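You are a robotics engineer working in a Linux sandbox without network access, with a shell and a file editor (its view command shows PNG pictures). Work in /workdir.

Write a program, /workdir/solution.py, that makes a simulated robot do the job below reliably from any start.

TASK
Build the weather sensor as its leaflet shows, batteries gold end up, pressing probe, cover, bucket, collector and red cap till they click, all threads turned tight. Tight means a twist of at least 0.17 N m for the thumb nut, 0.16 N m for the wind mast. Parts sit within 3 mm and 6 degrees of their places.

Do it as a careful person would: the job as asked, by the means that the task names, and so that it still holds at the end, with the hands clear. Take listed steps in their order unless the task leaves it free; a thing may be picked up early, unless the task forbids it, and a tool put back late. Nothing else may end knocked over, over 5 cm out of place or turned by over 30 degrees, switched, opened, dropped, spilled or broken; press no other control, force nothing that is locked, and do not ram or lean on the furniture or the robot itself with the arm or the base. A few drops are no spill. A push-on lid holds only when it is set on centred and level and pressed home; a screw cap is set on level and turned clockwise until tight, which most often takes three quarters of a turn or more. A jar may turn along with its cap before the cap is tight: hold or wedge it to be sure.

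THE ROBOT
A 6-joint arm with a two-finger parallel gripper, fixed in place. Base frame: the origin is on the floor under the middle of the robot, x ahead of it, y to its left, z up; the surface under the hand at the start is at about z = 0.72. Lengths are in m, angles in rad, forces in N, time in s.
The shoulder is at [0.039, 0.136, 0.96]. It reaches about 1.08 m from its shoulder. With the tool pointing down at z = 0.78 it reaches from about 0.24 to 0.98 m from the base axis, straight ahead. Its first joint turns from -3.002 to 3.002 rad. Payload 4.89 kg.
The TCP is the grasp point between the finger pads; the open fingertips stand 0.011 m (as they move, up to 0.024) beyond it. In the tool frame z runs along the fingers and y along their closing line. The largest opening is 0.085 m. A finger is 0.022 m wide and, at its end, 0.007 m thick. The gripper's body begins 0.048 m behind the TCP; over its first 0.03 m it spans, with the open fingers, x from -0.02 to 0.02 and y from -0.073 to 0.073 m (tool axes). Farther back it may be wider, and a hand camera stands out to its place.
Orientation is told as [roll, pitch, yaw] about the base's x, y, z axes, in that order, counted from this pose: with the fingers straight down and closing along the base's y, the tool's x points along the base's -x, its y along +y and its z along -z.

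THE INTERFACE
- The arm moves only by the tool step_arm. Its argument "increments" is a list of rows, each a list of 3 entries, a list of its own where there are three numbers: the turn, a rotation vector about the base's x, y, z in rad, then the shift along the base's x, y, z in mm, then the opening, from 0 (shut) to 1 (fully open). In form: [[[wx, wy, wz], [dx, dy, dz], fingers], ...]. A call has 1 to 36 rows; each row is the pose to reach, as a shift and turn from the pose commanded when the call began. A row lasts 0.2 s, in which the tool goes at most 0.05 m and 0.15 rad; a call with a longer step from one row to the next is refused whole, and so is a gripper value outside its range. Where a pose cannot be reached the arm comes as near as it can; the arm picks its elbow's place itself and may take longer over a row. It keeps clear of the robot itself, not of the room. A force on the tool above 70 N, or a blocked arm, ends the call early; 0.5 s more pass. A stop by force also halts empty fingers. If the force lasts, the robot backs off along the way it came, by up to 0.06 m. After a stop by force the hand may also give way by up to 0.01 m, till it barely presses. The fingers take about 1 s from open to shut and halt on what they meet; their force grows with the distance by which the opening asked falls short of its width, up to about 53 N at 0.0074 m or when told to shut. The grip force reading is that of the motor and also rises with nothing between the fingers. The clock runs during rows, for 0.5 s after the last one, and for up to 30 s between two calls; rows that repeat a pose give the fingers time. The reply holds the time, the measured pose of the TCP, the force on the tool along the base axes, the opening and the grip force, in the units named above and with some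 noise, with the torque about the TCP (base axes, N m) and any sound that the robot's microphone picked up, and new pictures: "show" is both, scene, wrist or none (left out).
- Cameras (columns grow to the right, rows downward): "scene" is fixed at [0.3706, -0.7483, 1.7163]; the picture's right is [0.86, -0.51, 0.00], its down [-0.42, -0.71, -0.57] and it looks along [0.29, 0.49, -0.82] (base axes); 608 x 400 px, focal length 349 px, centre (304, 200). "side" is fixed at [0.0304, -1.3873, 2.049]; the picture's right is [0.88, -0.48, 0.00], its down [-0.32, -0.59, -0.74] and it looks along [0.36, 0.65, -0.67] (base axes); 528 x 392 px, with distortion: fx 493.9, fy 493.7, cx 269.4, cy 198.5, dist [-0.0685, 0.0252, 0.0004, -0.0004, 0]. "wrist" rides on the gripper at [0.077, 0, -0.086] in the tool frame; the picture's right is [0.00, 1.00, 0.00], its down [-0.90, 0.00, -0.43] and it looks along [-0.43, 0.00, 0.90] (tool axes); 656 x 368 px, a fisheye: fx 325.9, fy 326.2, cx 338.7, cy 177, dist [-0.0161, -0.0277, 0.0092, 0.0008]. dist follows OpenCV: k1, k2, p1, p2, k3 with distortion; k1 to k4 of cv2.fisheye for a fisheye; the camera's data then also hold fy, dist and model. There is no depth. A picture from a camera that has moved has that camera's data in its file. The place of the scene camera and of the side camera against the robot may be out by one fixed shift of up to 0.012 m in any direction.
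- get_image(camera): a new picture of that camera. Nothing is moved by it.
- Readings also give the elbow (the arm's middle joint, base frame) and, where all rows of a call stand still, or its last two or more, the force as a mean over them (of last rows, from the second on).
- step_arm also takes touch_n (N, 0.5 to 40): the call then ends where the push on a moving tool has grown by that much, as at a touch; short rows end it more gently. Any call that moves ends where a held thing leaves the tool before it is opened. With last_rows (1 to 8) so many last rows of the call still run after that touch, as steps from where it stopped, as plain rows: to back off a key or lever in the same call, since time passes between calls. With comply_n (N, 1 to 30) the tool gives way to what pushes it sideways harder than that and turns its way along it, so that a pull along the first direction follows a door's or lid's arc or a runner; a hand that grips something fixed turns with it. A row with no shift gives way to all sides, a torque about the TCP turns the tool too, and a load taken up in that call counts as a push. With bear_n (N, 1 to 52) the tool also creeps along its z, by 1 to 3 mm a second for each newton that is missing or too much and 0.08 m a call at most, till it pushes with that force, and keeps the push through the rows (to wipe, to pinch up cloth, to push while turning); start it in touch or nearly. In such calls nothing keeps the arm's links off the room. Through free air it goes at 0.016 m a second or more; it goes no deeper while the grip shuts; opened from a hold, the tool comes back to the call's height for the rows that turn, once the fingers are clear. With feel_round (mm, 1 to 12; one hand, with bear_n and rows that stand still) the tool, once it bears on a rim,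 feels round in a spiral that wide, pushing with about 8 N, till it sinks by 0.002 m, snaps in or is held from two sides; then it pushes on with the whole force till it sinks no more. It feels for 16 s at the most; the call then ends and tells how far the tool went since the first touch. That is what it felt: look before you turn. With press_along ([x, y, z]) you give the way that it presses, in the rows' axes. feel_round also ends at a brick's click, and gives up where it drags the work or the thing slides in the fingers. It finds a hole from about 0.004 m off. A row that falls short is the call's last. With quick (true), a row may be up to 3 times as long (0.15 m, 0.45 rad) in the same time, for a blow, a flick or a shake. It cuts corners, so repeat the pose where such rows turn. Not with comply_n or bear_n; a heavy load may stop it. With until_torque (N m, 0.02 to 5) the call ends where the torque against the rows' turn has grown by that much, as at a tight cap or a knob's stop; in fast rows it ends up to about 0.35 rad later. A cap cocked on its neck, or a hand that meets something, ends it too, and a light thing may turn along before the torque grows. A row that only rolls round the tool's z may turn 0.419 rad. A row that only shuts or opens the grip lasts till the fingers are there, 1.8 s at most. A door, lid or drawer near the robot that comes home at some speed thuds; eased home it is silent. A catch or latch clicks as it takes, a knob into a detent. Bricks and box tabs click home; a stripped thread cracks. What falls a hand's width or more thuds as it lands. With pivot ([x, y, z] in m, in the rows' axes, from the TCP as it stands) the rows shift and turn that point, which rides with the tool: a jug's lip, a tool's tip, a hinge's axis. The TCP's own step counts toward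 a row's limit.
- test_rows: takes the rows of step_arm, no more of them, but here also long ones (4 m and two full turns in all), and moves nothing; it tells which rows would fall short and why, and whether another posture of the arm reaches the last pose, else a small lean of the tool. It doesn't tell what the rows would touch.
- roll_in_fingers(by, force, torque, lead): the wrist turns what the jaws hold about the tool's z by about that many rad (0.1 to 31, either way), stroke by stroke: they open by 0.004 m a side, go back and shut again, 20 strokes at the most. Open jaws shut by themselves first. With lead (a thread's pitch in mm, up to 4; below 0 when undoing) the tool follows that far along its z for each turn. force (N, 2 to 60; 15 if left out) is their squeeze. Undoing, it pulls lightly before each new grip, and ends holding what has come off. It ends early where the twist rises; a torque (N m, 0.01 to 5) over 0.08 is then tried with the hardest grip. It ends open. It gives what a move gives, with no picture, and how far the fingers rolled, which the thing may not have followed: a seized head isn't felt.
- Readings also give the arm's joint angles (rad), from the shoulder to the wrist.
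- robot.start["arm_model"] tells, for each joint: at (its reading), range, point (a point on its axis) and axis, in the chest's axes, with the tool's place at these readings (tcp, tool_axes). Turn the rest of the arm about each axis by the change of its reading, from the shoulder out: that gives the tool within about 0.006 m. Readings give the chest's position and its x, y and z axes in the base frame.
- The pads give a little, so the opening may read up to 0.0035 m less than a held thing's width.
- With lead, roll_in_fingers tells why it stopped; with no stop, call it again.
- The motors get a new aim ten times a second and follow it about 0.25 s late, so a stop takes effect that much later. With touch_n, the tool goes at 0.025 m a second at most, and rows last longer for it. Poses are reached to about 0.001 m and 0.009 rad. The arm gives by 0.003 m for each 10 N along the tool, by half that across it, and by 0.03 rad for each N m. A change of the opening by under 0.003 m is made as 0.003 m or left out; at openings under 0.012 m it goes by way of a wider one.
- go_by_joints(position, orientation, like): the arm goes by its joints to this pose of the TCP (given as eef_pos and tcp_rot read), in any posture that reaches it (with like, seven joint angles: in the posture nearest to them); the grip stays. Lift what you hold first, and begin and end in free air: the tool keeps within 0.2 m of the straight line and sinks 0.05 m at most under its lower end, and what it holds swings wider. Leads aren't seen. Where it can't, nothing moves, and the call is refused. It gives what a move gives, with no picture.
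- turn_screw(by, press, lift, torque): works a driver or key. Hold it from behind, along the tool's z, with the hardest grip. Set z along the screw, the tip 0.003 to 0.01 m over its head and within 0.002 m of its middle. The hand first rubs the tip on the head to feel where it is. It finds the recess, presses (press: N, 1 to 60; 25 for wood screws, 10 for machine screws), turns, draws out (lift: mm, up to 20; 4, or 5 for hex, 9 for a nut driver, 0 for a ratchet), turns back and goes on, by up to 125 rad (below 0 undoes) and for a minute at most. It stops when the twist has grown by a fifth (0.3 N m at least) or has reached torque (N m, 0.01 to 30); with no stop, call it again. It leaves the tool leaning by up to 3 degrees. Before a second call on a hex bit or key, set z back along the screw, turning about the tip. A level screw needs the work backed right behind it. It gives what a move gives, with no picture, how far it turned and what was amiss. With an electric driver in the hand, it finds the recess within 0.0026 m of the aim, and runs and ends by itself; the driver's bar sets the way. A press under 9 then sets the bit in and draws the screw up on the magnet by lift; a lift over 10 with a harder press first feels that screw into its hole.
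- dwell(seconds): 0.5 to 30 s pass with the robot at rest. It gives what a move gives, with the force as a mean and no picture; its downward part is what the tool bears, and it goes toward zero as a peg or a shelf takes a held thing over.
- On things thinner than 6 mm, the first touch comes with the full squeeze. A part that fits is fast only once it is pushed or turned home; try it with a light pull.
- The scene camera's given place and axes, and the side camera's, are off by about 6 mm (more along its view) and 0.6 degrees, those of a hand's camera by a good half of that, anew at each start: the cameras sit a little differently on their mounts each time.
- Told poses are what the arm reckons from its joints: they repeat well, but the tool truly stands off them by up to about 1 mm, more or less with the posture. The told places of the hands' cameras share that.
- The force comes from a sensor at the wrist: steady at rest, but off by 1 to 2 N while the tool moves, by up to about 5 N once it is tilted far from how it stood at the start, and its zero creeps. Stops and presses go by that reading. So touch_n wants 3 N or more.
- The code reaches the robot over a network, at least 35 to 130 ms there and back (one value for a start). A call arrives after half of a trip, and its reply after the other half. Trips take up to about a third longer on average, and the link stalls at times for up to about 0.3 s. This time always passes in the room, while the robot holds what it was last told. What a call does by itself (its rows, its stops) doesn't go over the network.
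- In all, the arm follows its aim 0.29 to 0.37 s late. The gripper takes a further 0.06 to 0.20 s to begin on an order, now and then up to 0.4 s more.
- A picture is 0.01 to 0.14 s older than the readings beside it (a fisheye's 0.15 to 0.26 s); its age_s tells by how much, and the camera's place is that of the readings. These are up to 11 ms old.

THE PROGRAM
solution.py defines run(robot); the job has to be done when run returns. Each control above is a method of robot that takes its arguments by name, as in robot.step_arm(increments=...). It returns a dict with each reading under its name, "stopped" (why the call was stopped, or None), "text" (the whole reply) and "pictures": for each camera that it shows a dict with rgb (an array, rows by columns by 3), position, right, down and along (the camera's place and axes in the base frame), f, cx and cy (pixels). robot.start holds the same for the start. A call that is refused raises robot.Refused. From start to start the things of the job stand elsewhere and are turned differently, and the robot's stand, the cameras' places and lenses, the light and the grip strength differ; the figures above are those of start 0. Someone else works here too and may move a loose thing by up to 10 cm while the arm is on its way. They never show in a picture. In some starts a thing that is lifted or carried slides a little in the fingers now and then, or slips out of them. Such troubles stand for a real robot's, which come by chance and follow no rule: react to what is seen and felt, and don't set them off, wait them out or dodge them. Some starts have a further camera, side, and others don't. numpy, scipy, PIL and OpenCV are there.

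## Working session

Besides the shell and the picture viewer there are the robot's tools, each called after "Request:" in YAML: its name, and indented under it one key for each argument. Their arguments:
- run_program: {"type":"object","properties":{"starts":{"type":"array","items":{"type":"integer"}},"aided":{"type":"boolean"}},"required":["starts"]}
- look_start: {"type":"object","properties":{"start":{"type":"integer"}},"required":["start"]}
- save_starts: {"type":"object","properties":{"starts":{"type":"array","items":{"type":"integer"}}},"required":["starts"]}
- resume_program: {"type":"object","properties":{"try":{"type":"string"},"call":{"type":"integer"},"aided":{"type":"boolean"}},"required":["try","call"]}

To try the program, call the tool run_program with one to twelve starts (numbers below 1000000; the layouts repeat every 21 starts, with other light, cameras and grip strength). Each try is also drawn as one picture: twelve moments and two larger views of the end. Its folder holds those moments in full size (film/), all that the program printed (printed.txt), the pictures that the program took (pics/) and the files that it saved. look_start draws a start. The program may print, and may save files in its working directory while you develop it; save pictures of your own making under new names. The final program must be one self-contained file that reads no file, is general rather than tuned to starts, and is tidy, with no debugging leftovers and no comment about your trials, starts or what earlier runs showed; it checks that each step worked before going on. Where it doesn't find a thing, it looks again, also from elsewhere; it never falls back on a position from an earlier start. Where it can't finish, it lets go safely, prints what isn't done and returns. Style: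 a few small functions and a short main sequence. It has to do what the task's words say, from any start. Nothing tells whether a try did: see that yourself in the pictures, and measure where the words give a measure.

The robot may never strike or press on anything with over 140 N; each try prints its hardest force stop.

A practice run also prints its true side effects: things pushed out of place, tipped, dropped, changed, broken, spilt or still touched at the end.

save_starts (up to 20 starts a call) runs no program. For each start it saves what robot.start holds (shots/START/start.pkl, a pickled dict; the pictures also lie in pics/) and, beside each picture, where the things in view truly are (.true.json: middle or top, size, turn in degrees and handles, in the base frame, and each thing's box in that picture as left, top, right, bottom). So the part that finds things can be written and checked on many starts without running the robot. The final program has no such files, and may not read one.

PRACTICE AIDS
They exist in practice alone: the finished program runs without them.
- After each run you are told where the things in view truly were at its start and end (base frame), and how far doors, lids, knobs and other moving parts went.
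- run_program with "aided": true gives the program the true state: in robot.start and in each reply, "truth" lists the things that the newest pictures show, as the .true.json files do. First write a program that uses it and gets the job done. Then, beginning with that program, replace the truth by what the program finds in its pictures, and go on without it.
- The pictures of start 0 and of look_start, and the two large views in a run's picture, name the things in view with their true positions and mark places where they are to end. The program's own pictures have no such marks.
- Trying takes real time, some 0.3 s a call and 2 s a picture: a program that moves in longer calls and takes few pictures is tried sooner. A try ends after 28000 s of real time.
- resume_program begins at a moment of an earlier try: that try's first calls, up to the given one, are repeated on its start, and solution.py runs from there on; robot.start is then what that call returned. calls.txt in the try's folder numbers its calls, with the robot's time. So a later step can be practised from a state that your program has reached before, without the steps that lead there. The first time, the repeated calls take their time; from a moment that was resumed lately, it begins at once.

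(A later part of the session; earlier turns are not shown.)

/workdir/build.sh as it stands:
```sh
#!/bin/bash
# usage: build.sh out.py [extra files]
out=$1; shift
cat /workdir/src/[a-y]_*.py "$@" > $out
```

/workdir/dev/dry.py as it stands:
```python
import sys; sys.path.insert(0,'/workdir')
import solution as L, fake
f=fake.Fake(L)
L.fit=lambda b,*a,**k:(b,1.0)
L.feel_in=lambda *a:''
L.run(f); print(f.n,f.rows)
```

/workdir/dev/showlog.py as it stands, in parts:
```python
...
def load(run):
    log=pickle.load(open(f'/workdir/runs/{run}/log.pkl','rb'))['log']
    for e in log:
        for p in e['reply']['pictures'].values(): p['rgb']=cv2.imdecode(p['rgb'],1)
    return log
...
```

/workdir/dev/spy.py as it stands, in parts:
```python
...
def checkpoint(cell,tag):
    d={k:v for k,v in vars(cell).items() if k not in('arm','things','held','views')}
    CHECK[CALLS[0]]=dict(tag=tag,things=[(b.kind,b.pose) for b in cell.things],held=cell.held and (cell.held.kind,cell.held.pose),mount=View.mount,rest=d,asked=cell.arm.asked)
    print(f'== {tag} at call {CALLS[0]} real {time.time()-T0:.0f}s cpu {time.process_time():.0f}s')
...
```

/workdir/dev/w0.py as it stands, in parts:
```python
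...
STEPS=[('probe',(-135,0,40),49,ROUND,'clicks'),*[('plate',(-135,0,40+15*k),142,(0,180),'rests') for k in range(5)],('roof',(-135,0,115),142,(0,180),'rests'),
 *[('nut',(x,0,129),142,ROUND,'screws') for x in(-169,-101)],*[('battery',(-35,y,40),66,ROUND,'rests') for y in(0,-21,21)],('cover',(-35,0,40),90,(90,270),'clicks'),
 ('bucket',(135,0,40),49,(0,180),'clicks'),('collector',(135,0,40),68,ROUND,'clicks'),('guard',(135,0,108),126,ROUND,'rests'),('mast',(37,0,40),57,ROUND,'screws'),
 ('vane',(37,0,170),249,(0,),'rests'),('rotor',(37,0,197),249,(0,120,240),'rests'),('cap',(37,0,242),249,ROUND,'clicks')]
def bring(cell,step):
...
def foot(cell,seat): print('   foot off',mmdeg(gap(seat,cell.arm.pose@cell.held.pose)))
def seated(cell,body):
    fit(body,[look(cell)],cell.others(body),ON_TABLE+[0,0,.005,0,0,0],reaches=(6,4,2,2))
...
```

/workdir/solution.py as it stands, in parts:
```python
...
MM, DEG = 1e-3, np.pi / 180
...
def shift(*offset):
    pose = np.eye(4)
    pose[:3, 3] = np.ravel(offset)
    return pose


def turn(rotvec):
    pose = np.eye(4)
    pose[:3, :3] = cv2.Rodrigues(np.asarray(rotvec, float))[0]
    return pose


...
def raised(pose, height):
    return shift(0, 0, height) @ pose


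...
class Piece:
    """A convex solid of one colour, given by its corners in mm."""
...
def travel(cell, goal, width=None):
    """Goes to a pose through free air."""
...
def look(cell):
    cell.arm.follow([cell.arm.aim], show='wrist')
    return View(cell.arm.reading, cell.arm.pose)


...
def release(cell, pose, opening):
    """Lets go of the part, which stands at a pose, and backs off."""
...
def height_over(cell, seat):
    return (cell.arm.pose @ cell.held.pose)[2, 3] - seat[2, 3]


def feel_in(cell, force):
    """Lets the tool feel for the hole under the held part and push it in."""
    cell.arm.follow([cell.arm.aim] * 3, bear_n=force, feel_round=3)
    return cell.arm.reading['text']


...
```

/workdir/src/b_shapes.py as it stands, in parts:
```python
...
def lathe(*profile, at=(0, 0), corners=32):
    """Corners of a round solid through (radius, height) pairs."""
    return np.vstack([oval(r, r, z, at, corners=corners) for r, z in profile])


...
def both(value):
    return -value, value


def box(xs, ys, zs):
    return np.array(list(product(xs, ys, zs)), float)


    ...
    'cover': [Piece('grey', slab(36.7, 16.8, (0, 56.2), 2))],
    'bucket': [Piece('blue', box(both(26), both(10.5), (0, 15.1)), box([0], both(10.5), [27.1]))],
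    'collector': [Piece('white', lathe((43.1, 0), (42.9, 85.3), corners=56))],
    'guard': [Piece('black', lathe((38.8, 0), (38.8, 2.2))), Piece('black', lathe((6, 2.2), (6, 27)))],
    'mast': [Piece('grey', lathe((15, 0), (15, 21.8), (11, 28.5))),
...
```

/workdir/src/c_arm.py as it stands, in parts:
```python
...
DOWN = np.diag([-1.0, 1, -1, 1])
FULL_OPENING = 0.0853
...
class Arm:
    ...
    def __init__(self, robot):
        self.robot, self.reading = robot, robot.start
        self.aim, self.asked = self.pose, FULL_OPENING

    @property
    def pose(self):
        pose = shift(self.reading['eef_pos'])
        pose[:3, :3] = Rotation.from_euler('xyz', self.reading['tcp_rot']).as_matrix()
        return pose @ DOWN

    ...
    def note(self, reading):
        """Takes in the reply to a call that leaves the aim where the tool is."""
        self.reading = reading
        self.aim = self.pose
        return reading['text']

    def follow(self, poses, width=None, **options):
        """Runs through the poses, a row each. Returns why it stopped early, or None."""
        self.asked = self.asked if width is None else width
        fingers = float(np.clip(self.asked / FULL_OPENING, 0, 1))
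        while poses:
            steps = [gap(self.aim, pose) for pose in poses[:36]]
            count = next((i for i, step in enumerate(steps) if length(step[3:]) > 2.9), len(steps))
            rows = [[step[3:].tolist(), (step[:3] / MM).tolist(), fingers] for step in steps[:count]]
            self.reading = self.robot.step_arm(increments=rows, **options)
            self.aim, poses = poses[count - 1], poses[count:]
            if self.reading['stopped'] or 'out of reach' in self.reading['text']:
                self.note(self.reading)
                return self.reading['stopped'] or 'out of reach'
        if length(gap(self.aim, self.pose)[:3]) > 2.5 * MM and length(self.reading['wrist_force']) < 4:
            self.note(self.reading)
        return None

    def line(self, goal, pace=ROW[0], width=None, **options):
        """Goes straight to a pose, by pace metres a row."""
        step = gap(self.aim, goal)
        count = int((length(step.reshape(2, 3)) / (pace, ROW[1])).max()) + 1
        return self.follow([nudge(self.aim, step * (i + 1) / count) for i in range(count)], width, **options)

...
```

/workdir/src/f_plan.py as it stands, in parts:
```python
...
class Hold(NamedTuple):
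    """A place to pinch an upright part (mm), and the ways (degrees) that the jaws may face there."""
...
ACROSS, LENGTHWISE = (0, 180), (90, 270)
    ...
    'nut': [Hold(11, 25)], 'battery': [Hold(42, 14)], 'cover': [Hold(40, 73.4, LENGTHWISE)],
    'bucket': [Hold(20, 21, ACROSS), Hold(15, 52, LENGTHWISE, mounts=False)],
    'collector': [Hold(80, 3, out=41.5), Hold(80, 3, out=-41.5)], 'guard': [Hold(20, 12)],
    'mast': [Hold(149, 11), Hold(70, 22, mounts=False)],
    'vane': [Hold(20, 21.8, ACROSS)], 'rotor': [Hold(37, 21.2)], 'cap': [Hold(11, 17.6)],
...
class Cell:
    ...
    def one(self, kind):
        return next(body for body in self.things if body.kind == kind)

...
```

```bash
cd /workdir && grep -v line_up runs/012_start0/printed.txt | cut -c1-260 | head -150
```

```text
== 9 at call 172 real 441s cpu 1s
  fit pick battery q=0.70 moved [-0.21, -0.24, 0.0, 0.0, 0.0, 1.14] pic 0
  #175 pick<fetch  t=647 (585.2,-8.9,83.2) F=[0.1, 0.3, -1.1] Tz=-0.01 w=33.9 g=0
  #176 pick<fetch {'touch_n': 6} t=649 (585.2,-8.3,57.8) F=[-0.5, 0.0, -0.2] Tz=-0.03 w=33.9 g=0
  #177 pick<fetch  t=651 (585.2,-8.3,57.7) F=[0.0, -0.2, 0.0] Tz=-0.02 w=13.9 g=53
  #178 pick<fetch  t=652 (585.2,-8.4,98.3) F=[-0.3, -0.3, -0.6] Tz=-0.04 w=13.9 g=53
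  fit measure_held battery q=0.51 moved [-0.19, 0.45, -0.2, 0.03, -0.52, 0.16] pic 1
  fit bring bracket q=0.95 moved [0.01, 0.4, 0.0, 0.0, 0.0, -0.02] pic 1
   foot off [0.14, -0.25, 29.3, -0.23, 0.16, 0.19]
  #182 simple<main {'touch_n': 5} t=660 (755.7,-165.9,97.7) F=[0.2, 0.0, 0.8] Tz=0.02 w=13.9 g=52 stopped in row 9: TOUCH
   foot off [0.84, -0.55, -0.1, -0.23, 0.16, 0.19]
  #183 release<simple  t=661 (755.7,-165.9,97.6) F=[-0.3, 0.1, -0.1] Tz=0.01 w=22.3 g=0
  #184 release<simple  t=663 (755.0,-165.9,148.0) F=[-0.7, 0.1, -0.3] Tz=-0.03 w=22.3 g=0
  fit seated battery q=0.72 moved [0.37, 0.31, 0.26, 0.0, 0.0, 0.9] pic 2
== 10 at call 185 real 459s cpu 1s
  fit pick battery q=0.64 moved [0.34, 0.12, 0.0, 0.0, 0.0, -1.03] pic 3
  #188 pick<fetch  t=668 (575.0,-187.9,82.9) F=[-0.3, -0.3, 0.2] Tz=0.02 w=34.5 g=0
  #189 pick<fetch {'touch_n': 6} t=670 (575.5,-188.2,58.1) F=[0.1, 0.3, 0.1] Tz=0.02 w=34.5 g=0
  #190 pick<fetch  t=672 (575.5,-188.2,58.1) F=[-0.1, 0.0, -0.1] Tz=0.01 w=13.9 g=53
  #191 pick<fetch  t=673 (575.2,-187.5,98.1) F=[-0.2, -0.4, -1.4] Tz=-0.05 w=13.9 g=53
  fit measure_held battery q=0.56 moved [-0.53, -0.56, -0.56, 0.12, -0.05, -0.08] pic 4
  fit bring bracket q=0.91 moved [-0.13, -0.01, 0.0, 0.0, 0.0, 0.03] pic 4
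   foot off [0.25, -0.11, 28.76, -0.01, 0.24, -0.12]
  #198 simple<main {'touch_n': 5} t=684 (732.8,-164.8,97.9) F=[-0.2, 0.0, 0.3] Tz=-0.01 w=13.9 g=52 stopped in row 9: TOUCH
   foot off [-0.64, -0.06, 0.46, -0.06, 0.23, -0.12]
  #199 release<simple  t=685 (732.8,-164.9,98.0) F=[0.0, -0.6, -0.6] Tz=0.0 w=22.3 g=0
  #200 release<simple  t=686 (733.1,-164.7,147.8) F=[-0.6, -0.3, -0.1] Tz=-0.02 w=22.3 g=0
  fit seated battery q=0.70 moved [-0.99, 0.58, 1.31, 0.0, 0.0, 0.01] pic 5
== 11 at call 201 real 479s cpu 1s
  fit pick battery q=0.60 moved [0.81, -0.18, 0.0, 0.0, 0.0, -1.82] pic 6
  #204 pick<fetch  t=692 (624.8,-525.8,82.6) F=[0.0, -0.1, -0.5] Tz=0.0 w=34.5 g=0
  #205 pick<fetch {'touch_n': 6} t=694 (624.7,-525.9,58.6) F=[-0.1, -0.3, 0.0] Tz=0.0 w=34.5 g=0
  #206 pick<fetch  t=696 (624.7,-525.9,58.7) F=[0.0, -0.1, 0.3] Tz=0.0 w=13.6 g=52
  #207 pick<fetch  t=698 (624.7,-525.9,98.0) F=[-0.7, -0.5, -0.5] Tz=-0.02 w=13.6 g=53
  fit measure_held battery q=0.49 moved [1.17, 0.4, 0.14, -0.07, 0.44, 0.11] pic 7
  fit bring bracket q=0.89 moved [0.25, -0.13, 0.0, 0.0, 0.0, 0.01] pic 7
   foot off [-0.02, 0.02, 28.46, 0.16, -0.12, 0.17]
  #211 simple<main {'touch_n': 5} t=705 (776.9,-166.0,98.3) F=[-0.7, -0.1, -0.4] Tz=0.0 w=13.6 g=53 stopped in row 9: TOUCH
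   foot off [0.38, -0.18, 0.16, 0.16, -0.12, 0.17]
  #212 release<simple  t=707 (776.9,-166.0,98.3) F=[-0.1, -0.1, -1.0] Tz=-0.02 w=22.3 g=0
  #213 release<simple  t=708 (776.7,-166.0,148.2) F=[-0.1, -0.2, -0.3] Tz=-0.04 w=22.3 g=0
  fit seated battery q=0.71 moved [-0.2, -0.6, 1.44, 0.0, 0.0, 2.2] pic 8
== 12 at call 214 real 500s cpu 2s
  fit pick cover q=0.65 moved [-0.34, 0.33, 0.0, 0.0, -0.0, -0.1] pic 9
  #217 pick<fetch  t=714 (595.6,-444.9,41.0) F=[1.0, 0.7, 0.1] Tz=-0.06 w=84.7 g=0
  #218 pick<fetch {'touch_n': 6} t=716 (611.0,-449.7,22.8) F=[1.4, 0.9, 0.6] Tz=-0.11 w=84.7 g=0
  #219 pick<fetch  t=718 (611.0,-449.6,22.5) F=[1.0, 0.9, 0.5] Tz=-0.1 w=73.7 g=50
  #220 pick<fetch  t=719 (586.7,-442.0,52.9) F=[1.5, 0.7, -0.4] Tz=-0.1 w=73.7 g=50
  #222 set_down<fetch  t=726 (578.3,-105.4,52.4) F=[0.7, 0.3, 1.0] Tz=0.09 w=73.7 g=50
  #223 set_down<fetch {'touch_n': 3} t=728 (578.2,-105.4,45.0) F=[-0.2, 0.0, 1.5] Tz=-0.01 w=73.7 g=51 stopped in row 7: TOUCH
  #224 release<set_down  t=730 (578.2,-105.4,45.0) F=[-0.2, 0.0, 0.9] Tz=0.02 w=85.3 g=0
  #225 release<set_down  t=731 (564.0,-144.7,80.8) F=[-0.2, 0.1, 0.9] Tz=-0.03 w=85.3 g=0
  fit pick cover q=0.71 moved [0.46, 0.14, 0.0, 0.0, 0.0, -0.02] pic 10
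  #228 pick<fetch  t=736 (580.1,-100.1,72.6) F=[0.0, 0.3, -0.5] Tz=0.02 w=85.3 g=0
  #229 pick<fetch {'touch_n': 6} t=738 (580.2,-100.1,47.1) F=[-0.2, -0.2, -0.6] Tz=0.01 w=85.3 g=0
  #230 pick<fetch  t=740 (580.2,-100.0,47.3) F=[-0.2, -0.2, 0.2] Tz=0.0 w=73.7 g=50
  #231 pick<fetch  t=741 (579.8,-99.8,87.2) F=[0.0, -0.3, -0.3] Tz=-0.04 w=73.7 g=51
  fit measure_held cover q=0.76 moved [0.55, 0.57, 0.97, -0.13, 1.46, -0.11] pic 11
  fit bring bracket q=0.82 moved [-0.21, 0.14, 0.0, 0.0, 0.0, -0.09] pic 11
   foot off [-0.19, 0.2, 53.18, 0.14, 0.1, 0.08]
  #235 simple<main {'touch_n': 5} t=750 (754.3,-164.3,89.0) F=[0.3, -0.5, 1.2] Tz=0.0 w=73.7 g=51 stopped in row 15: TOUCH
   foot off [-0.19, 0.29, 0.98, 0.25, 0.1, 0.08]
  #236 feel_in<simple {'bear_n': 45, 'feel_round': 3} t=758 (754.6,-165.1,86.9) F=[-3.8, 1.1, 1.9] Tz=-0.01 w=73.7 g=51 the tool went since the first touch: [0.0001, -0.0009, -0.0015] heard: snap stopped in row 3: it sank and bears again, or is held from two s
   foot off [0.16, 0.98, -1.11, 2.03, 0.04, 0.08]
  #237 release<simple  t=760 (754.6,-165.0,87.0) F=[-0.4, 0.2, -0.1] Tz=-0.01 w=81.2 g=0
  #238 release<simple  t=761 (755.1,-165.3,136.6) F=[-0.3, 0.4, -0.5] Tz=-0.04 w=81.2 g=0
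  fit seated cover q=0.84 moved [0.0, 0.56, 0.25, 0.0, 0.0, 0.16] pic 12
== 13 at call 239 real 559s cpu 2s
  fit pick bucket q=0.72 moved [0.19, 0.09, 0.0, -0.0, -0.0, -0.0] pic 13
  #242 pick<fetch  t=768 (570.7,-392.2,42.5) F=[-0.2, -0.3, 0.3] Tz=-0.08 w=72.5 g=0
  #243 pick<fetch {'touch_n': 6} t=770 (555.9,-384.9,23.6) F=[-0.3, -0.2, 0.1] Tz=-0.03 w=72.5 g=0
  #244 pick<fetch  t=771 (556.1,-385.0,23.8) F=[-0.6, 0.5, 2.8] Tz=-0.01 w=51.9 g=50
  #245 pick<fetch  t=773 (579.3,-396.7,54.3) F=[-0.5, -0.3, -0.2] Tz=-0.1 w=51.9 g=50
  #247 set_down<fetch  t=780 (576.0,-112.7,29.7) F=[0.4, -0.4, 0.8] Tz=0.09 w=51.9 g=50
  #248 set_down<fetch {'touch_n': 3} t=782 (575.9,-112.7,23.7) F=[-0.2, 0.3, 1.1] Tz=-0.02 w=51.9 g=51 stopped in row 6: TOUCH
  #249 release<set_down  t=783 (575.9,-112.7,23.7) F=[0.0, 0.3, 0.9] Tz=0.03 w=71.9 g=0
  #250 release<set_down  t=784 (563.1,-149.3,56.4) F=[-0.3, 0.1, 1.2] Tz=-0.02 w=71.9 g=0
  fit pick bucket q=0.45 moved [0.96, -0.38, 0.0, 0.0, 0.0, 0.11] pic 14
  #253 pick<fetch  t=791 (581.4,-100.1,61.4) F=[-0.3, -0.2, -0.3] Tz=0.0 w=40.9 g=0
  #254 pick<fetch {'touch_n': 6} t=793 (581.2,-100.3,36.1) F=[-0.1, -0.1, 0.5] Tz=0.01 w=40.9 g=0
  #255 pick<fetch  t=794 (581.2,-100.3,36.1) F=[-0.2, -0.1, 0.4] Tz=0.0 w=22.0 g=53
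  #256 pick<fetch  t=796 (580.7,-99.9,76.4) F=[-0.2, 0.3, 0.4] Tz=-0.02 w=22.0 g=52
  fit measure_held bucket q=0.75 moved [2.14, 0.45, -2.81, -0.02, 3.68, -0.23] pic 15
  fit bring bracket q=0.88 moved [-0.15, -0.17, 0.0, 0.0, 0.0, 0.11] pic 15
   foot off [0.06, -0.23, 12.04, -0.1, 0.1, 0.19]
  #260 simple<main {'touch_n': 5} t=803 (754.6,-335.3,80.1) F=[-0.5, -0.1, 0.5] Tz=-0.01 w=22.0 g=53 stopped in row 4: TOUCH
   foot off [-0.04, -0.13, 6.84, -0.1, 0.1, 0.19]
  #261 feel_in<simple {'bear_n': 45, 'feel_round': 3} t=810 (754.8,-335.7,76.0) F=[-4.9, 1.8, 2.9] Tz=-0.03 w=22.0 g=53 the tool went since the first touch: [0.0003, -0.0005, -0.004] heard: snap stopped in row 3: it sank and bears again, or is held from two si
   foot off [0.07, 1.6, 2.8, 3.57, 0.26, -0.21]
  #262 release<simple  t=811 (755.8,-336.1,75.0) F=[-0.3, 0.1, 0.3] Tz=-0.02 w=28.7 g=0
  #263 release<simple  t=812 (755.6,-335.9,125.0) F=[-1.0, 0.1, -0.5] Tz=-0.02 w=28.7 g=0
  fit seated bucket q=0.77 moved [0.19, 5.11, 8.04, 0.0, 0.0, -0.27] pic 16
== 14 at call 264 real 611s cpu 3s
  fit pick collector q=0.95 moved [-0.36, -0.0, 0.0, 0.0, 0.0, 1.55] pic 17
  #267 pick<fetch  t=818 (739.7,-514.2,120.3) F=[-0.4, -0.1, 0.0] Tz=0.0 w=22.9 g=0
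  #268 pick<fetch {'touch_n': 6} t=820 (739.7,-514.2,94.6) F=[-0.4, -0.1, 0.5] Tz=0.01 w=22.9 g=0
  #269 pick<fetch  t=821 (739.7,-514.2,94.7) F=[0.0, -0.3, 0.3] Tz=0.0 w=4.1 g=49
  #270 pick<fetch  t=823 (739.5,-514.1,134.8) F=[-0.1, -0.5, -0.9] Tz=-0.04 w=4.1 g=49
  fit measure_held collector q=0.84 moved [0.12, -0.74, -0.44, 0.14, -0.35, -0.77] pic 18
  fit bring bracket q=0.92 moved [-0.21, -0.07, 0.0, 0.0, 0.0, 0.07] pic 18
   foot off [0.05, 0.2, 30.65, 0.22, 0.01, 0.08]
  #274 simple<main {'touch_n': 5} t=830 (726.5,-365.0,136.1) F=[-0.6, 0.3, 0.8] Tz=-0.02 w=4.1 g=49 stopped in row 9: TOUCH
   foot off [0.52, -0.1, 0.84, 0.22, -0.15, 0.08]
  #275 feel_in<simple {'bear_n': 45, 'feel_round': 3} t=847 (724.2,-364.0,135.6) F=[0.9, -2.4, 6.7] Tz=-0.07 w=4.1 g=49 the tool went since the first touch: [-0.0022, 0.0007, -0.0003]
   foot off [-1.78, 0.89, 0.33, -0.06, -0.43, 1.0]
  #276 release<simple  t=849 (724.4,-363.9,135.9) F=[-0.6, -0.4, -0.6] Tz=-0.01 w=10.7 g=0
  #277 release<simple  t=851 (722.9,-363.2,180.9) F=[-0.3, -0.1, -0.6] Tz=-0.02 w=10.7 g=0
  fit seated collector q=0.88 moved [-0.1, -0.16, 0.78, 0.0, 0.0, -2.34] pic 19
== 15 at call 278 real 675s cpu 3s
  fit pick guard q=0.93 moved [0.39, 0.33, 0.0, 0.0, 0.0, 0.45] pic 20
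  #281 pick<fetch  t=856 (654.3,-627.2,61.5) F=[-0.6, -0.1, 0.1] Tz=0.02 w=31.9 g=0
  #282 pick<fetch {'touch_n': 6} t=858 (654.3,-628.1,36.5) F=[-0.3, 0.2, 0.0] Tz=0.0 w=31.9 g=0
  #283 pick<fetch  t=860 (654.3,-628.1,36.4) F=[-0.3, -0.6, -0.5] Tz=-0.01 w=13.9 g=53
  #284 pick<fetch  t=861 (655.0,-628.0,76.7) F=[-0.3, -0.2, -0.1] Tz=-0.03 w=13.9 g=53
  fit measure_held guard q=0.81 moved [0.1, 0.44, 0.14, -0.0, 0.81, -1.24] pic 21
  fit bring bracket q=0.87 moved [0.27, -0.22, 0.0, 0.0, 0.0, -0.06] pic 21
   foot off [0.18, -0.12, 20.96, -0.0, 0.01, -0.29]
  #291 simple<main {'touch_n': 5} t=873 (754.5,-335.4,143.6) F=[-0.3, -0.6, 1.1] Tz=0.0 w=13.9 g=53 stopped in row 7: TOUCH
   foot off [-0.02, 0.28, -0.54, -0.0, 0.01, -0.29]
  #292 release<simple  t=874 (754.5,-335.4,143.6) F=[-0.5, -0.2, -0.1] Tz=0.0 w=20.0 g=0
  #293 release<simple  t=875 (753.6,-335.1,193.7) F=[-0.1, -0.3, -0.1] Tz=-0.03 w=20.0 g=0
  fit seated guard q=0.21 moved [0.73, 2.17, 0.2, 0.0, 0.0, -0.6] pic 22
== 16 at call 294 real 696s cpu 4s
  fit pick mast q=0.80 moved [-0.16, -0.21, 0.0, 0.0, -0.0, -0.28] pic 23
  #297 pick<fetch  t=883 (909.9,59.2,45.6) F=[0.8, 0.1, -0.4] Tz=-0.12 w=31.3 g=0
  #298 pick<fetch {'touch_n': 6} t=885 (909.4,43.2,26.7) F=[0.4, 0.0, -0.4] Tz=-0.08 w=31.3 g=0
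  #299 pick<fetch  t=886 (909.4,43.1,26.8) F=[0.0, -0.3, -0.2] Tz=-0.08 w=11.9 g=52
  #300 pick<fetch  t=888 (910.6,68.7,57.0) F=[1.4, -0.3, -1.7] Tz=-0.18 w=11.9 g=53
  #302 set_down<fetch  t=896 (842.7,103.9,166.8) F=[-0.2, -0.7, -0.2] Tz=-0.03 w=11.9 g=53
  #303 set_down<fetch {'touch_n': 3} t=898 (842.4,103.4,158.3) F=[-0.6, -0.4, 1.0] Tz=-0.1 w=11.9 g=52 stopped in row 7: TOUCH
  #304 release<set_down  t=900 (842.4,103.4,158.3) F=[-0.7, -1.0, 0.5] Tz=-0.1 w=30.4 g=0
  #305 release<set_down  t=901 (850.4,56.4,195.2) F=[-0.7, -1.3, 0.9] Tz=-0.12 w=30.4 g=0
  fit pick mast q=0.78 moved [0.04, -0.72, 0.0, 0.0, 0.0, 5.29] pic 24
  #308 pick<fetch  t=909 (840.3,119.3,190.2) F=[-0.9, -1.1, -0.4] Tz=0.0 w=18.3 g=0
  #309 pick<fetch {'touch_n': 6} t=911 (840.1,119.3,165.0) F=[-0.4, -0.3, 0.0] Tz=-0.02 w=18.3 g=0
  #310 pick<fetch  t=913 (840.1,119.3,165.0) F=[-0.2, 0.0, -0.3] Tz=-0.01 w=11.6 g=53
  #311 pick<fetch  t=914 (840.3,119.5,205.4) F=[-0.3, -0.6, -1.2] Tz=-0.03 w=11.6 g=53
  fit measure_held mast q=0.86 moved [-0.62, 0.05, 0.22, 0.05, -0.51, -0.31] pic 25
  fit bring bracket q=0.91 moved [0.07, -0.04, 0.0, 0.0, 0.0, -0.06] pic 25
   foot off [-0.44, 0.13, 19.58, -0.11, 0.13, 0.22]
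  #321 main<run {'touch_n': 4} t=930 (755.0,-237.5,211.2) F=[-0.8, -0.3, 0.0] Tz=-0.02 w=11.6 g=52 stopped in row 9: TOUCH
   foot off [-0.94, 0.33, 5.98, -0.11, 0.13, 0.22]
== screw at call 322 real 740s cpu 5s
  #323 main<run {'by': 6.3, 'force': 15, 'torque': 0.25, 'lead': 1.5} t=960 (754.9,-237.3,210.1) F=[-0.3, -0.8, -0.3] Tz=-0.01 w=18.3 g=0 fingers rolled: 6.301 strokes: 4
== end at call 324 real 790s cpu 5s
```

View /workdir/runs/012_start0/film.png

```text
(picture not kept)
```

```bash
cd /workdir && grep -n "#275" runs/012_start0/printed.txt; ./build.sh dev/lib.py; python dev/showlog.py 012_start0 13 14 15 16 18 19; cat dev/viz.py; ls runs/012_start0 runs/012_start0/pics | head -50; tail -60 runs/012_start0/calls.txt | cut -c1-250
```

```text
113:  #275 feel_in<simple {'bear_n': 45, 'feel_round': 3} t=847 (724.2,-364.0,135.6) F=[0.9, -2.4, 6.7] Tz=-0.07 w=4.1 g=49 the tool went since the first touch: [-0.0022, 0.0007, -0.0003]
import numpy as np, cv2
def overlay(L,view,bodies,others=(),at=None,w=328,h=230,s=2,flip=True):
    im=(255*(view.picture['rgb']/255.)**.8).astype(np.uint8)
    c=np.int32(view.pixels(bodies[0].middle if at is None else np.array(at)))
    x0,y0=int(np.clip(c[0]-w//2,0,656-w)),int(np.clip(c[1]-h//2,0,368-h))
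    im=cv2.resize(im[y0:y0+h,x0:x0+w],None,fx=s,fy=s,interpolation=cv2.INTER_CUBIC)
    for b in bodies:
        P,uv,n,st=L.outline(view,b,[o for o in [*bodies,*others] if o is not b])
        if not len(P): continue
        d=L.edge_offsets(view,uv,n,st,2)
        for p,dd in zip(uv,d): cv2.circle(im,tuple(np.int32((p-(x0,y0)+.5)*s*4-2)),3 if s<3 else 5,(0,255,0) if abs(dd)<1 else (255,0,255),-1,cv2.LINE_AA,2)
    return np.ascontiguousarray(im[::-1,::-1]) if flip else im
def handov(L,view,s=1):
    im=(255*(view.picture['rgb']/255.)**.6).astype(np.uint8)
    yy,xx=np.mgrid[:368,:656]; n,c=view.pieces_at(np.c_[xx.ravel(),yy.ravel()].astype(float),[])
    m=(n>=0).reshape(368,656).astype(np.uint8)
    im=np.ascontiguousarray(im); cv2.drawContours(im,cv2.findContours(m,cv2.RETR_LIST,cv2.CHAIN_APPROX_NONE)[0],-1,(0,255,0),1)
    return np.ascontiguousarray(im[::-1,::-1])
def mkview(L,reply):
    class R: start=reply
    return L.View(reply,L.Arm(R).pose)
def show(L,pose): 
    return f"({pose[0,3]*1e3:.1f},{pose[1,3]*1e3:.1f},{pose[2,3]*1e3:.1f}) ypr {np.round(L.Rotation.from_matrix(pose[:3,:3]).as_euler('ZYX',degrees=True),2)}"
runs/012_start0:
calls.txt
film
film.png
log.pkl
pics
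printed.txt
solution.py

runs/012_start0/pics:
217_wrist.json
217_wrist.png
219_wrist.json
219_wrist.png
225_wrist.json
225_wrist.png
230_wrist.json
230_wrist.png
232_wrist.json
232_wrist.png
239_wrist.json
239_wrist.png
247_wrist.json
247_wrist.png
249_wrist.json
249_wrist.png
255_wrist.json
255_wrist.png
260_wrist.json
260_wrist.png
263_wrist.json
263_wrist.png
274_wrist.json
274_wrist.png
280_wrist.json
280_wrist.png
287_wrist.json
287_wrist.png
289_wrist.json
289_wrist.png
300_wrist.json
300_wrist.png
307_wrist.json
307_wrist.png
313_wrist.json
313_wrist.png
315_wrist.json
315_wrist.png
321_wrist.json
321_wrist.png
265 815.8 s step_arm
266 816.7 s step_arm
267 817.7 s step_arm
268 819.7 s step_arm
269 821.4 s step_arm
270 822.8 s step_arm
271 824.9 s step_arm
272 825.9 s step_arm
273 827.1 s step_arm
274 829.7 s step_arm
275 847.1 s step_arm
276 849.2 s step_arm
277 850.6 s step_arm
278 851.5 s step_arm
279 854.4 s step_arm
280 855.4 s step_arm
281 856.3 s step_arm
282 858.3 s step_arm
283 860.0 s step_arm
284 861.4 s step_arm
285 864.8 s step_arm
286 865.7 s step_arm
287 867.0 s step_arm
288 868.1 s step_arm
289 869.3 s step_arm
290 870.4 s step_arm
291 872.7 s step_arm
292 874.1 s step_arm
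293 875.4 s step_arm
294 876.4 s step_arm
295 880.9 s step_arm
296 881.9 s step_arm
297 882.9 s step_arm
298 884.6 s step_arm
299 886.5 s step_arm
300 887.7 s step_arm
301 894.6 s step_arm
302 896.0 s step_arm
303 898.1 s step_arm
304 899.7 s step_arm
305 901.3 s step_arm
306 906.7 s step_arm
307 907.9 s step_arm
308 909.1 s step_arm
309 911.1 s step_arm
310 912.9 s step_arm
311 914.2 s step_arm
312 918.3 s step_arm
313 919.2 s step_arm
314 920.5 s step_arm
315 921.7 s step_arm
316 922.8 s step_arm
317 924.0 s step_arm
318 925.1 s step_arm
319 926.2 s step_arm
320 927.4 s step_arm
321 929.9 s step_arm
322 930.8 s step_arm
323 960.0 s roll_in_fingers
324 961.0 s step_arm
```

View /workdir/v/a.png

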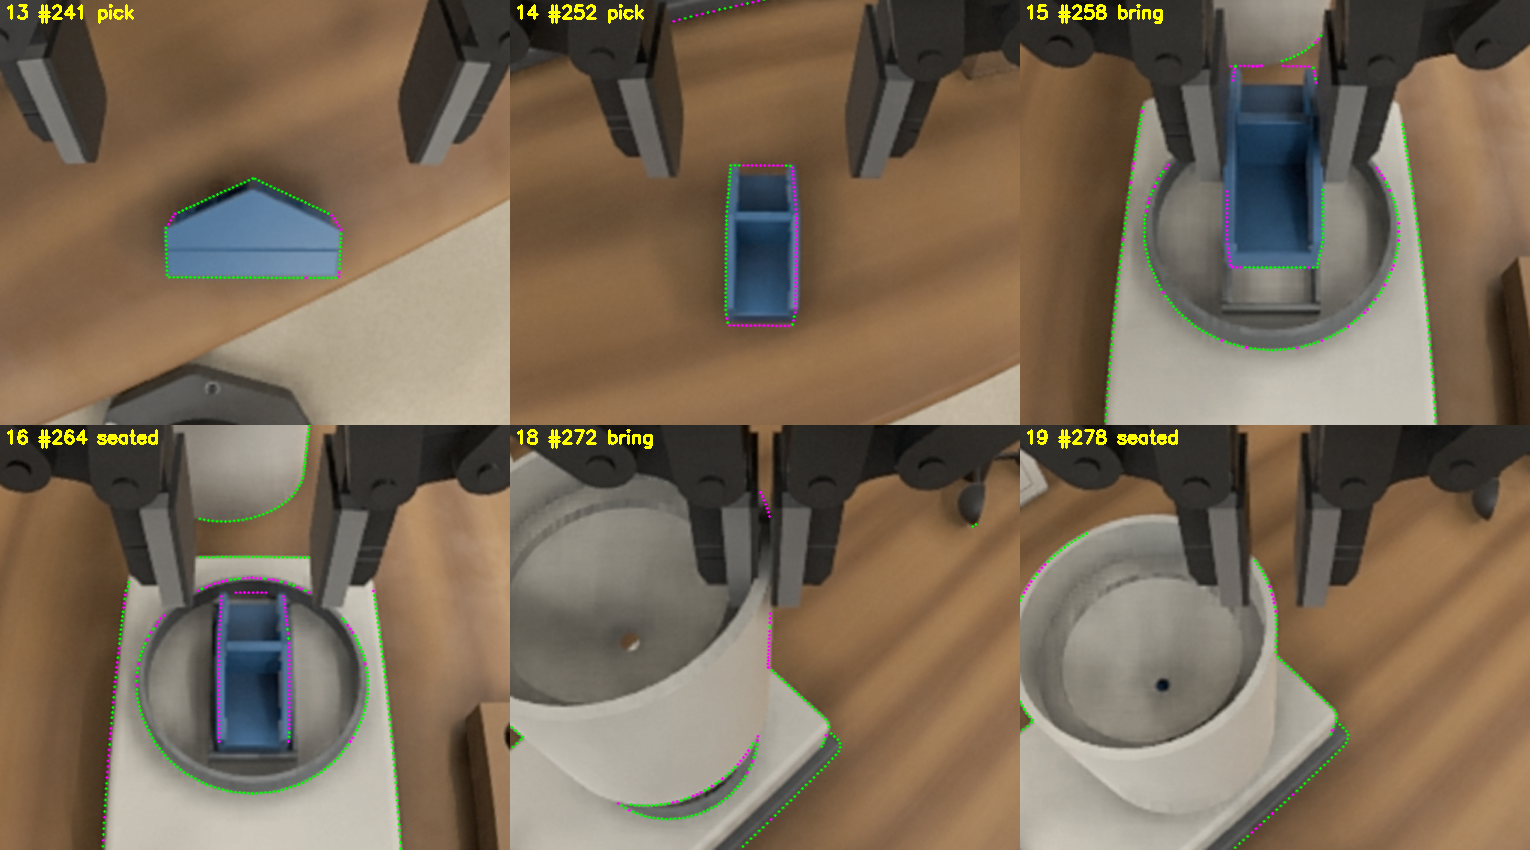

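```bash
cd /workdir && python - <<'E'
import cv2,numpy as np,glob,json
ims=[]
for s in range(20):
    f=sorted(glob.glob(f'shots/{s}/pics/*scene.png'))[0]; im=cv2.resize(cv2.imread(f),(380,250),interpolation=cv2.INTER_AREA); cv2.putText(im,str(s),(5,20),0,.7,(0,255,255),2); ims.append(im)
cv2.imwrite('v/a.png',np.vstack([np.hstack(ims[i:i+4]) for i in range(0,20,4)]))
for s in range(20):
    P={}
    for f in glob.glob(f'shots/{s}/pics/*.true.json'):
        for t in json.load(open(f))['things']: P[(t['name'],tuple(t['centre']))]=t
    c=np.array([k[1] for k in P]); az=np.degrees(np.arctan2(c[:,1],c[:,0]-.06)); r=np.hypot(c[:,0]-.06,c[:,1])
    print(s,len(c),'az',az.min().round(),az.max().round(),'r',r.min().round(2),r.max().round(2),'x',c[:,0].min(),c[:,0].max(),'y',c[:,1].min(),c[:,1].max())
E
```

```text
0 16 az -49.0 26.0 r 0.53 0.95 x 0.531 0.905 y -0.627 0.293
1 16 az -72.0 0.0 r 0.57 0.98 x 0.271 1.029 y -0.758 0.006
2 16 az -57.0 22.0 r 0.43 0.85 x 0.448 0.785 y -0.652 0.23
3 16 az -17.0 54.0 r 0.47 1.04 x 0.463 0.842 y -0.176 0.789
4 16 az -46.0 40.0 r 0.53 0.89 x 0.52 0.833 y -0.545 0.439
5 16 az -86.0 2.0 r 0.45 0.85 x 0.104 0.906 y -0.672 0.023
6 16 az -77.0 9.0 r 0.46 0.91 x 0.168 0.948 y -0.692 0.122
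7 16 az -65.0 10.0 r 0.51 1.04 x 0.346 1.096 y -0.615 0.16
8 16 az -14.0 87.0 r 0.32 0.88 x 0.081 0.943 y -0.177 0.623
9 16 az -43.0 39.0 r 0.44 0.89 x 0.495 0.882 y -0.506 0.427
10 16 az -9.0 53.0 r 0.44 0.99 x 0.503 0.92 y -0.14 0.765
11 16 az -63.0 8.0 r 0.46 0.92 x 0.294 0.962 y -0.61 0.121
12 16 az -60.0 8.0 r 0.58 1.06 x 0.435 1.117 y -0.674 0.127
13 16 az -44.0 34.0 r 0.46 0.94 x 0.488 0.901 y -0.552 0.386
14 16 az -23.0 81.0 r 0.31 0.86 x 0.121 0.92 y -0.265 0.525
15 16 az -74.0 -0.0 r 0.63 0.99 x 0.244 0.997 y -0.863 -0.002
16 16 az -76.0 3.0 r 0.55 0.99 x 0.221 1.043 y -0.734 0.049
17 16 az -71.0 -0.0 r 0.55 1.0 x 0.27 1.054 y -0.762 -0.001
18 16 az -29.0 53.0 r 0.51 0.97 x 0.506 0.837 y -0.279 0.657
19 16 az -14.0 90.0 r 0.38 0.89 x 0.059 0.951 y -0.155 0.646
```

View /workdir/v/a.png

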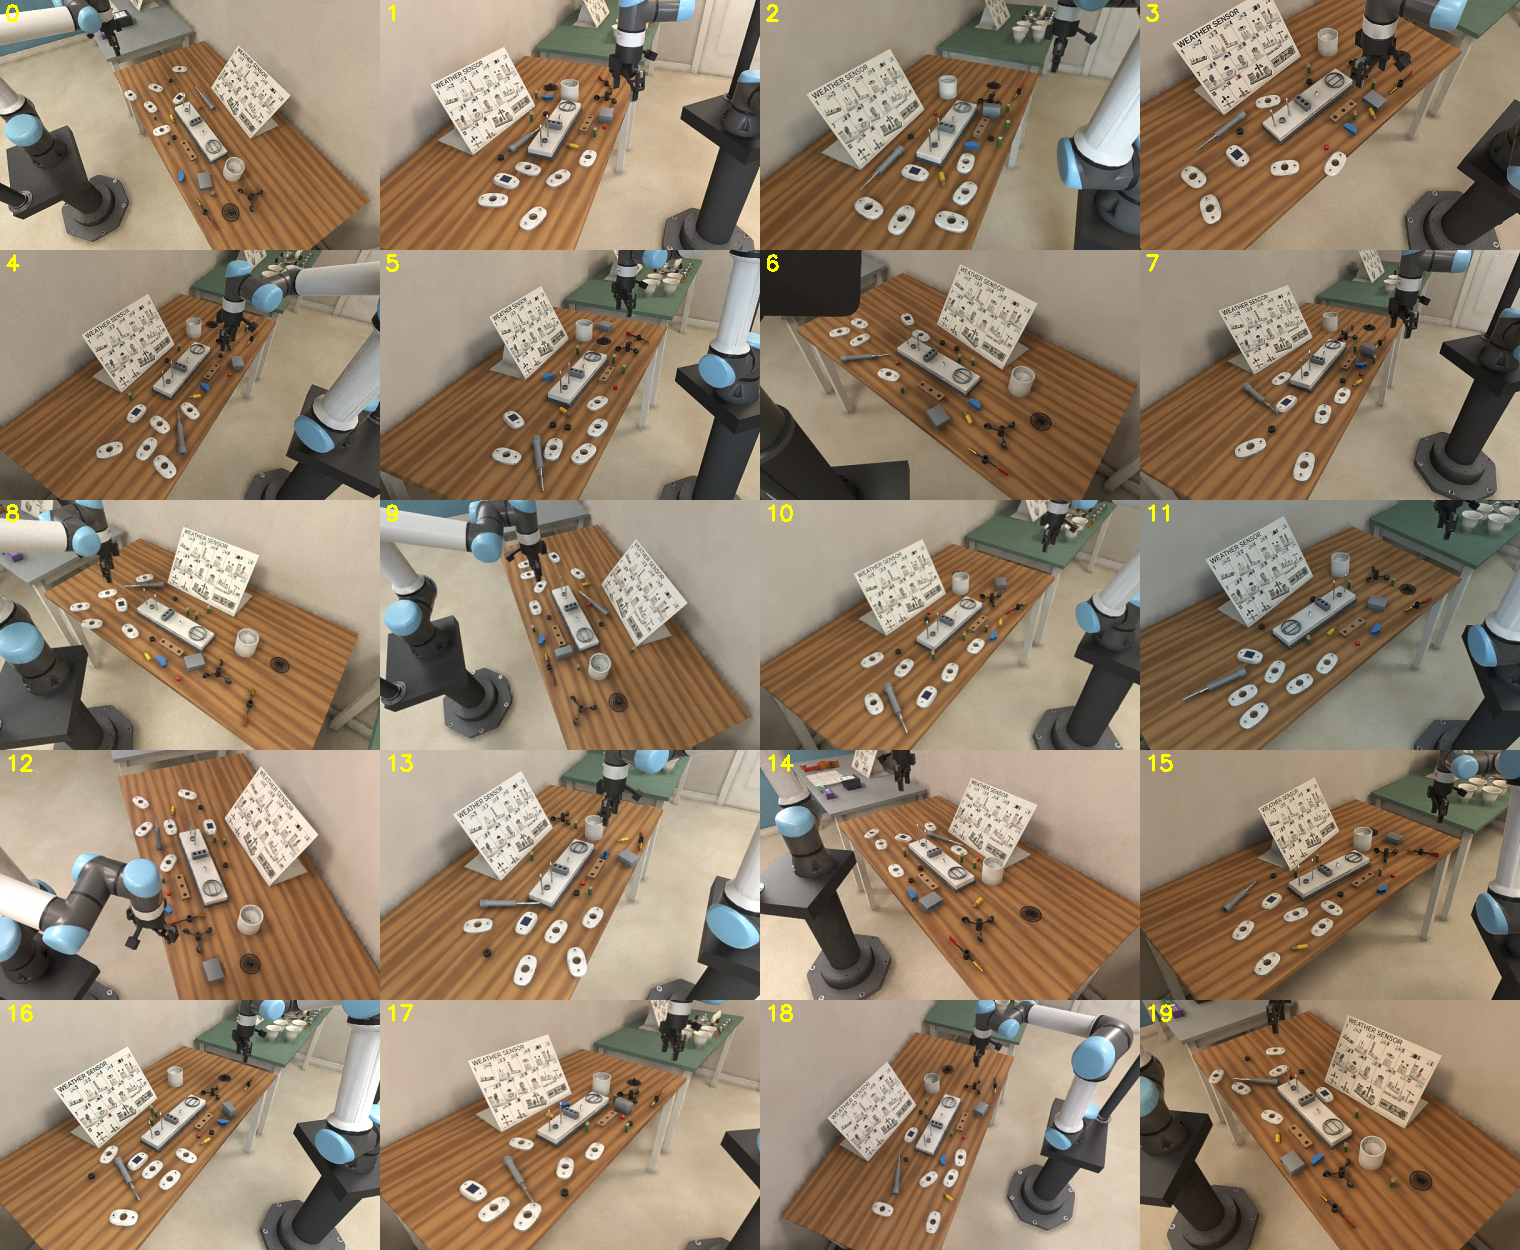

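```bash
cd /workdir && python - <<'E'
import re
p='src/b_shapes.py'; s=open(p).read()
s=s.replace("""    'bucket': [Piece('blue', box(both(26), both(10.5), (0, 15.1)), box([0], both(10.5), [27.1]))],
""","""    'bucket': [Piece('blue', box(both(26), both(11), (0, 8))), Piece('blue', box(both(1), both(11), (8, 26))),
               *[Piece('blue', box(both(26), ys, (8, 15.1)), box([0], ys, [27.1])) for ys in ((-11, -9), (9, 11))]],
""")
s=s.replace("Piece('black', lathe((6, 2.2), (6, 27)))]","Piece('black', lathe((7, 2.2), (7, 27)))]")
open(p,'w').write(s)
p='src/f_plan.py'; s=open(p).read()
s=s.replace("Hold(20, 21, ACROSS), Hold(15","Hold(20, 22, ACROSS), Hold(15").replace("[Hold(80, 3, out=41.5), Hold(80, 3, out=-41.5)], 'guard': [Hold(20, 12)]","[Hold(80, 4, out=41), Hold(80, 4, out=-41)], 'guard': [Hold(20, 14)]").replace("Hold(149, 11)","Hold(149, 11.8)")
open(p,'w').write(s)
p='src/c_arm.py'; s=open(p).read()
s=s.replace("""        self.aim, self.asked = self.pose, FULL_OPENING
""","""        self.aim, self.asked, self.clicked = self.pose, FULL_OPENING, False
""").replace("""            self.aim, poses = poses[count - 1], poses[count:]
""","""            self.aim, poses = poses[count - 1], poses[count:]
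            self.clicked |= 'snap' in self.reading['text']
""")
open(p,'w').write(s)
E
cat > dev/m9.py <<'E'
def press(cell):
    arm=cell.arm
    for force in (25,40,52):
        if not arm.clicked: arm.follow([arm.aim]*8,bear_n=force); arm.note(arm.reading)
def main(cell,first):
    arm=cell.arm
    for i,step in list(enumerate(STEPS))[first:]:
        checkpoint(cell,i)
        goal,seat,g=bring(cell,step); arm.clicked=False
        arm.line(raised(arm.aim,-height_over(cell,seat)-.005),.004,touch_n=5); foot(cell,seat)
        if step[4]=='screws':
            for _ in range(5):
                t=arm.note(arm.robot.roll_in_fingers(by=31,force=15,torque=.22,lead=1.0)); arm.asked=arm.width
                if 'stopped' in t: break
        else:
            if height_over(cell,seat)>.003: feel_in(cell,8); foot(cell,seat)
            if step[4]=='clicks': press(cell); foot(cell,seat)
        look(cell)
        seated(cell,release(cell,seat,min(g.hold.width*MM+.008,FULL_OPENING)))
    for yaw in (0,180):
        travel(cell,cell.one('bracket').pose@turn((yaw+90)*DEG*Z)@shift(-.15,0,.34)@turn(-.3*Y)@DOWN if yaw==0 else cell.one('bracket').pose@shift(.037,-.05,.33)@turn(90*DEG*Z)@DOWN); look(cell)
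E
./build.sh solution.py dev/spy.py dev/w0.py dev/m9.py dev/st.py && sed -i 's/^L.run(f)/f.roll_in_fingers=lambda **k:{**f.r,"text":"stopped"}\nL.run(f)/' dev/dry.py && (cd /tmp && python /workdir/dev/dry.py | grep -v '  #' | tail -12)
```

```text
== 17 at call 327 real 5s cpu 5s
   foot off [0.0, 0.0, 82.0, 0.0, 0.0, 0.0]
   foot off [0.0, 0.0, -5.0, 0.0, 0.0, 0.0]
== 18 at call 341 real 5s cpu 6s
   foot off [0.0, 0.0, 55.0, -0.0, 0.0, 0.0]
   foot off [0.0, 0.0, -5.0, -0.0, 0.0, 0.0]
== 19 at call 366 real 6s cpu 7s
   foot off [0.0, 0.0, 10.0, -0.0, 0.0, 0.0]
   foot off [0.0, 0.0, -5.0, -0.0, 0.0, 0.0]
   foot off [0.0, 0.0, -5.0, -0.0, 0.0, 0.0]
== end at call 398 real 7s cpu 8s
225 1022
```

Request:
resume_program:
  try: "011_start0"
  call: 172

```text
start 0: the program ran to its end; ended at 1206 s after 265 calls; force stops 0; side effects: none; picture: runs/013_start0/film.png
truly, at the start (base frame, m): sensor bracket middle [0.755, -0.2, 0.791], turned -90.0 degrees; shield plate middle [0.583, -0.095, 0.728], turned -7.0 degrees; shield plate middle [0.598, 0.089, 0.728], turned -80.0 degrees; shield plate middle [0.531, 0.234, 0.728], turned -78.0 degrees; shield plate middle [0.905, 0.293, 0.728], turned -33.0 degrees; shield plate middle [0.692, 0.215, 0.728], turned -57.0 degrees; solar roof middle [0.779, 0.063, 0.727], turned -154.0 degrees; green battery middle [0.585, -0.008, 0.745], turned 168.0 degrees; green battery middle [0.576, -0.188, 0.745], turned 149.0 degrees; green battery middle [0.624, -0.525, 0.745], turned 175.0 degrees; wind vane middle [0.557, -0.579, 0.733], turned -87.0 degrees; cup rotor middle [0.778, -0.621, 0.742], turned 1.0 degrees; leaf guard middle [0.654, -0.627, 0.733], turned 81.0 degrees; temperature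 probe middle [0.669, -0.055, 0.728], turned -97.0 degrees; thumb nut middle [0.801, 0.222, 0.728], turned 90.0 degrees; thumb nut middle [0.619, -0.17, 0.728], turned -131.0 degrees
truly, at the end (base frame, m): sensor bracket middle [0.755, -0.2, 0.791], turned -90.0 degrees; shield plate middle [0.753, -0.066, 0.782], turned -90.0 degrees; shield plate middle [0.754, -0.066, 0.797], turned -90.0 degrees; shield plate middle [0.754, -0.066, 0.812], turned -90.0 degrees; shield plate middle [0.754, -0.066, 0.827], turned -90.0 degrees; shield plate middle [0.754, -0.065, 0.767], turned -90.0 degrees; solar roof middle [0.754, -0.066, 0.842], turned 91.0 degrees; green battery middle [0.754, -0.165, 0.785], turned 122.0 degrees; green battery middle [0.734, -0.165, 0.785], turned -166.0 degrees; green battery middle [0.776, -0.166, 0.785], turned -135.0 degrees; wind vane middle [0.754, -0.245, 0.903], turned -90.0 degrees; cup rotor middle [0.764, -0.23, 0.939], turned 32.0 degrees; leaf guard middle [0.755, -0.336, 0.841], turned 111.0 degrees; thumb nut middle [0.754, -0.099, 0.857], turned 27.0 degrees; thumb nut middle [0.754, -0.031, 0.857], turned -158.0 degrees; battery cover middle [0.754, -0.165, 0.788], turned -90.0 degrees
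ck<fetch {'touch_n': 6} t=1154 (855.2,-62.0,27.0) F=[-0.6, -0.8, -0.6] Tz=-0.04 w=37.7 g=0
  #409 pick<fetch  t=1156 (855.3,-62.0,26.8) F=[0.3, -0.9, -0.8] Tz=-0.06 w=18.0 g=52
  #410 pick<fetch  t=1157 (865.0,-59.8,65.5) F=[-0.3, -1.1, -1.1] Tz=-0.1 w=18.0 g=53
  #412 set_down<fetch  t=1160 (843.7,122.4,35.0) F=[-0.2, -0.5, -0.4] Tz=-0.04 w=18.0 g=52
  #413 set_down<fetch {'touch_n': 3} t=1162 (843.7,122.2,26.9) F=[0.1, -0.8, -0.1] Tz=-0.04 w=18.0 g=53 stopped in row 7: TOUCH
  #414 release<set_down  t=1164 (843.7,122.2,26.9) F=[0.2, -0.6, -0.1] Tz=-0.04 w=37.7 g=0
  #415 release<set_down  t=1165 (854.1,129.4,74.6) F=[0.0, -0.8, -0.2] Tz=-0.07 w=37.7 g=0
  fit pick cap q=0.53 moved [0.29, -0.64, 0.0, 0.0, 0.0, -9.89] pic 45
  #418 pick<fetch  t=1170 (840.0,119.4,52.2) F=[-0.3, -0.8, -0.3] Tz=0.01 w=37.7 g=0
  #419 pick<fetch {'touch_n': 6} t=1172 (839.9,119.6,26.3) F=[-0.1, -0.5, -0.5] Tz=0.0 w=37.7 g=0
  #420 pick<fetch  t=1173 (839.9,119.6,26.5) F=[0.0, -0.4, 0.1] Tz=0.0 w=17.7 g=52
  #421 pick<fetch  t=1175 (839.8,119.4,66.6) F=[-0.2, -1.2, -0.8] Tz=-0.04 w=17.7 g=53
  fit measure_held cap q=0.56 moved [0.63, 0.28, -1.7, -0.01, 0.7, 0.15] pic 46
  fit bring bracket q=0.94 moved [-0.22, -0.05, 0.0, 0.0, 0.0, -0.05] pic 46
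  #424 line_up<bring  t=1180 (754.4,-237.5,277.2) F=[-0.1, -0.7, 0.3] Tz=0.01 w=17.7 g=52
  #425 line_up<bring  t=1182 (754.8,-238.4,277.1) F=[-0.7, -0.6, -0.3] Tz=-0.02 w=17.7 g=53
  #426 line_up<bring  t=1183 (755.2,-237.9,276.9) F=[-0.1, -0.7, -0.1] Tz=0.0 w=17.7 g=53
   foot off [0.18, -0.16, 9.6, -0.18, 0.25, -0.05]
  #427 main<run {'touch_n': 5} t=1184 (754.8,-237.5,271.8) F=[-0.4, -0.7, 0.4] Tz=-0.02 w=17.7 g=52 stopped in row 4: TOUCH
   foot off [-0.22, 0.24, 4.5, -0.18, 0.25, -0.05]
  #428 feel_in<main {'bear_n': 8, 'feel_round': 3} t=1193 (752.0,-236.6,272.4) F=[6.2, -1.6, -0.7] Tz=-0.01 w=17.7 g=53 the tool went since the first touch: [-0.0029, 0.0009, 0.0006] stopped in row 3: it sank and bears again, or is held from two sides
   foot off [-2.49, 0.89, 5.1, -0.73, -0.95, -0.16]
  #429 press<main {'bear_n': 25} t=1195 (753.2,-236.6,270.5) F=[6.1, -1.2, 25.2] Tz=0.03 w=17.7 g=53 heard: snap
   foot off [-0.97, 0.8, 3.2, -0.95, -1.68, -0.04]
  #431 release<main  t=1198 (753.3,-236.5,270.6) F=[-0.3, -1.1, -0.4] Tz=-0.01 w=25.5 g=0
  #432 release<main  t=1200 (748.2,-235.3,306.8) F=[0.2, -0.7, -0.1] Tz=-0.03 w=25.5 g=0
  fit seated cap q=0.60 moved [-0.77, 0.71, 3.27, 0.0, 0.0, -1.99] pic 48
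== end at call 437 real 730s cpu 7s
```

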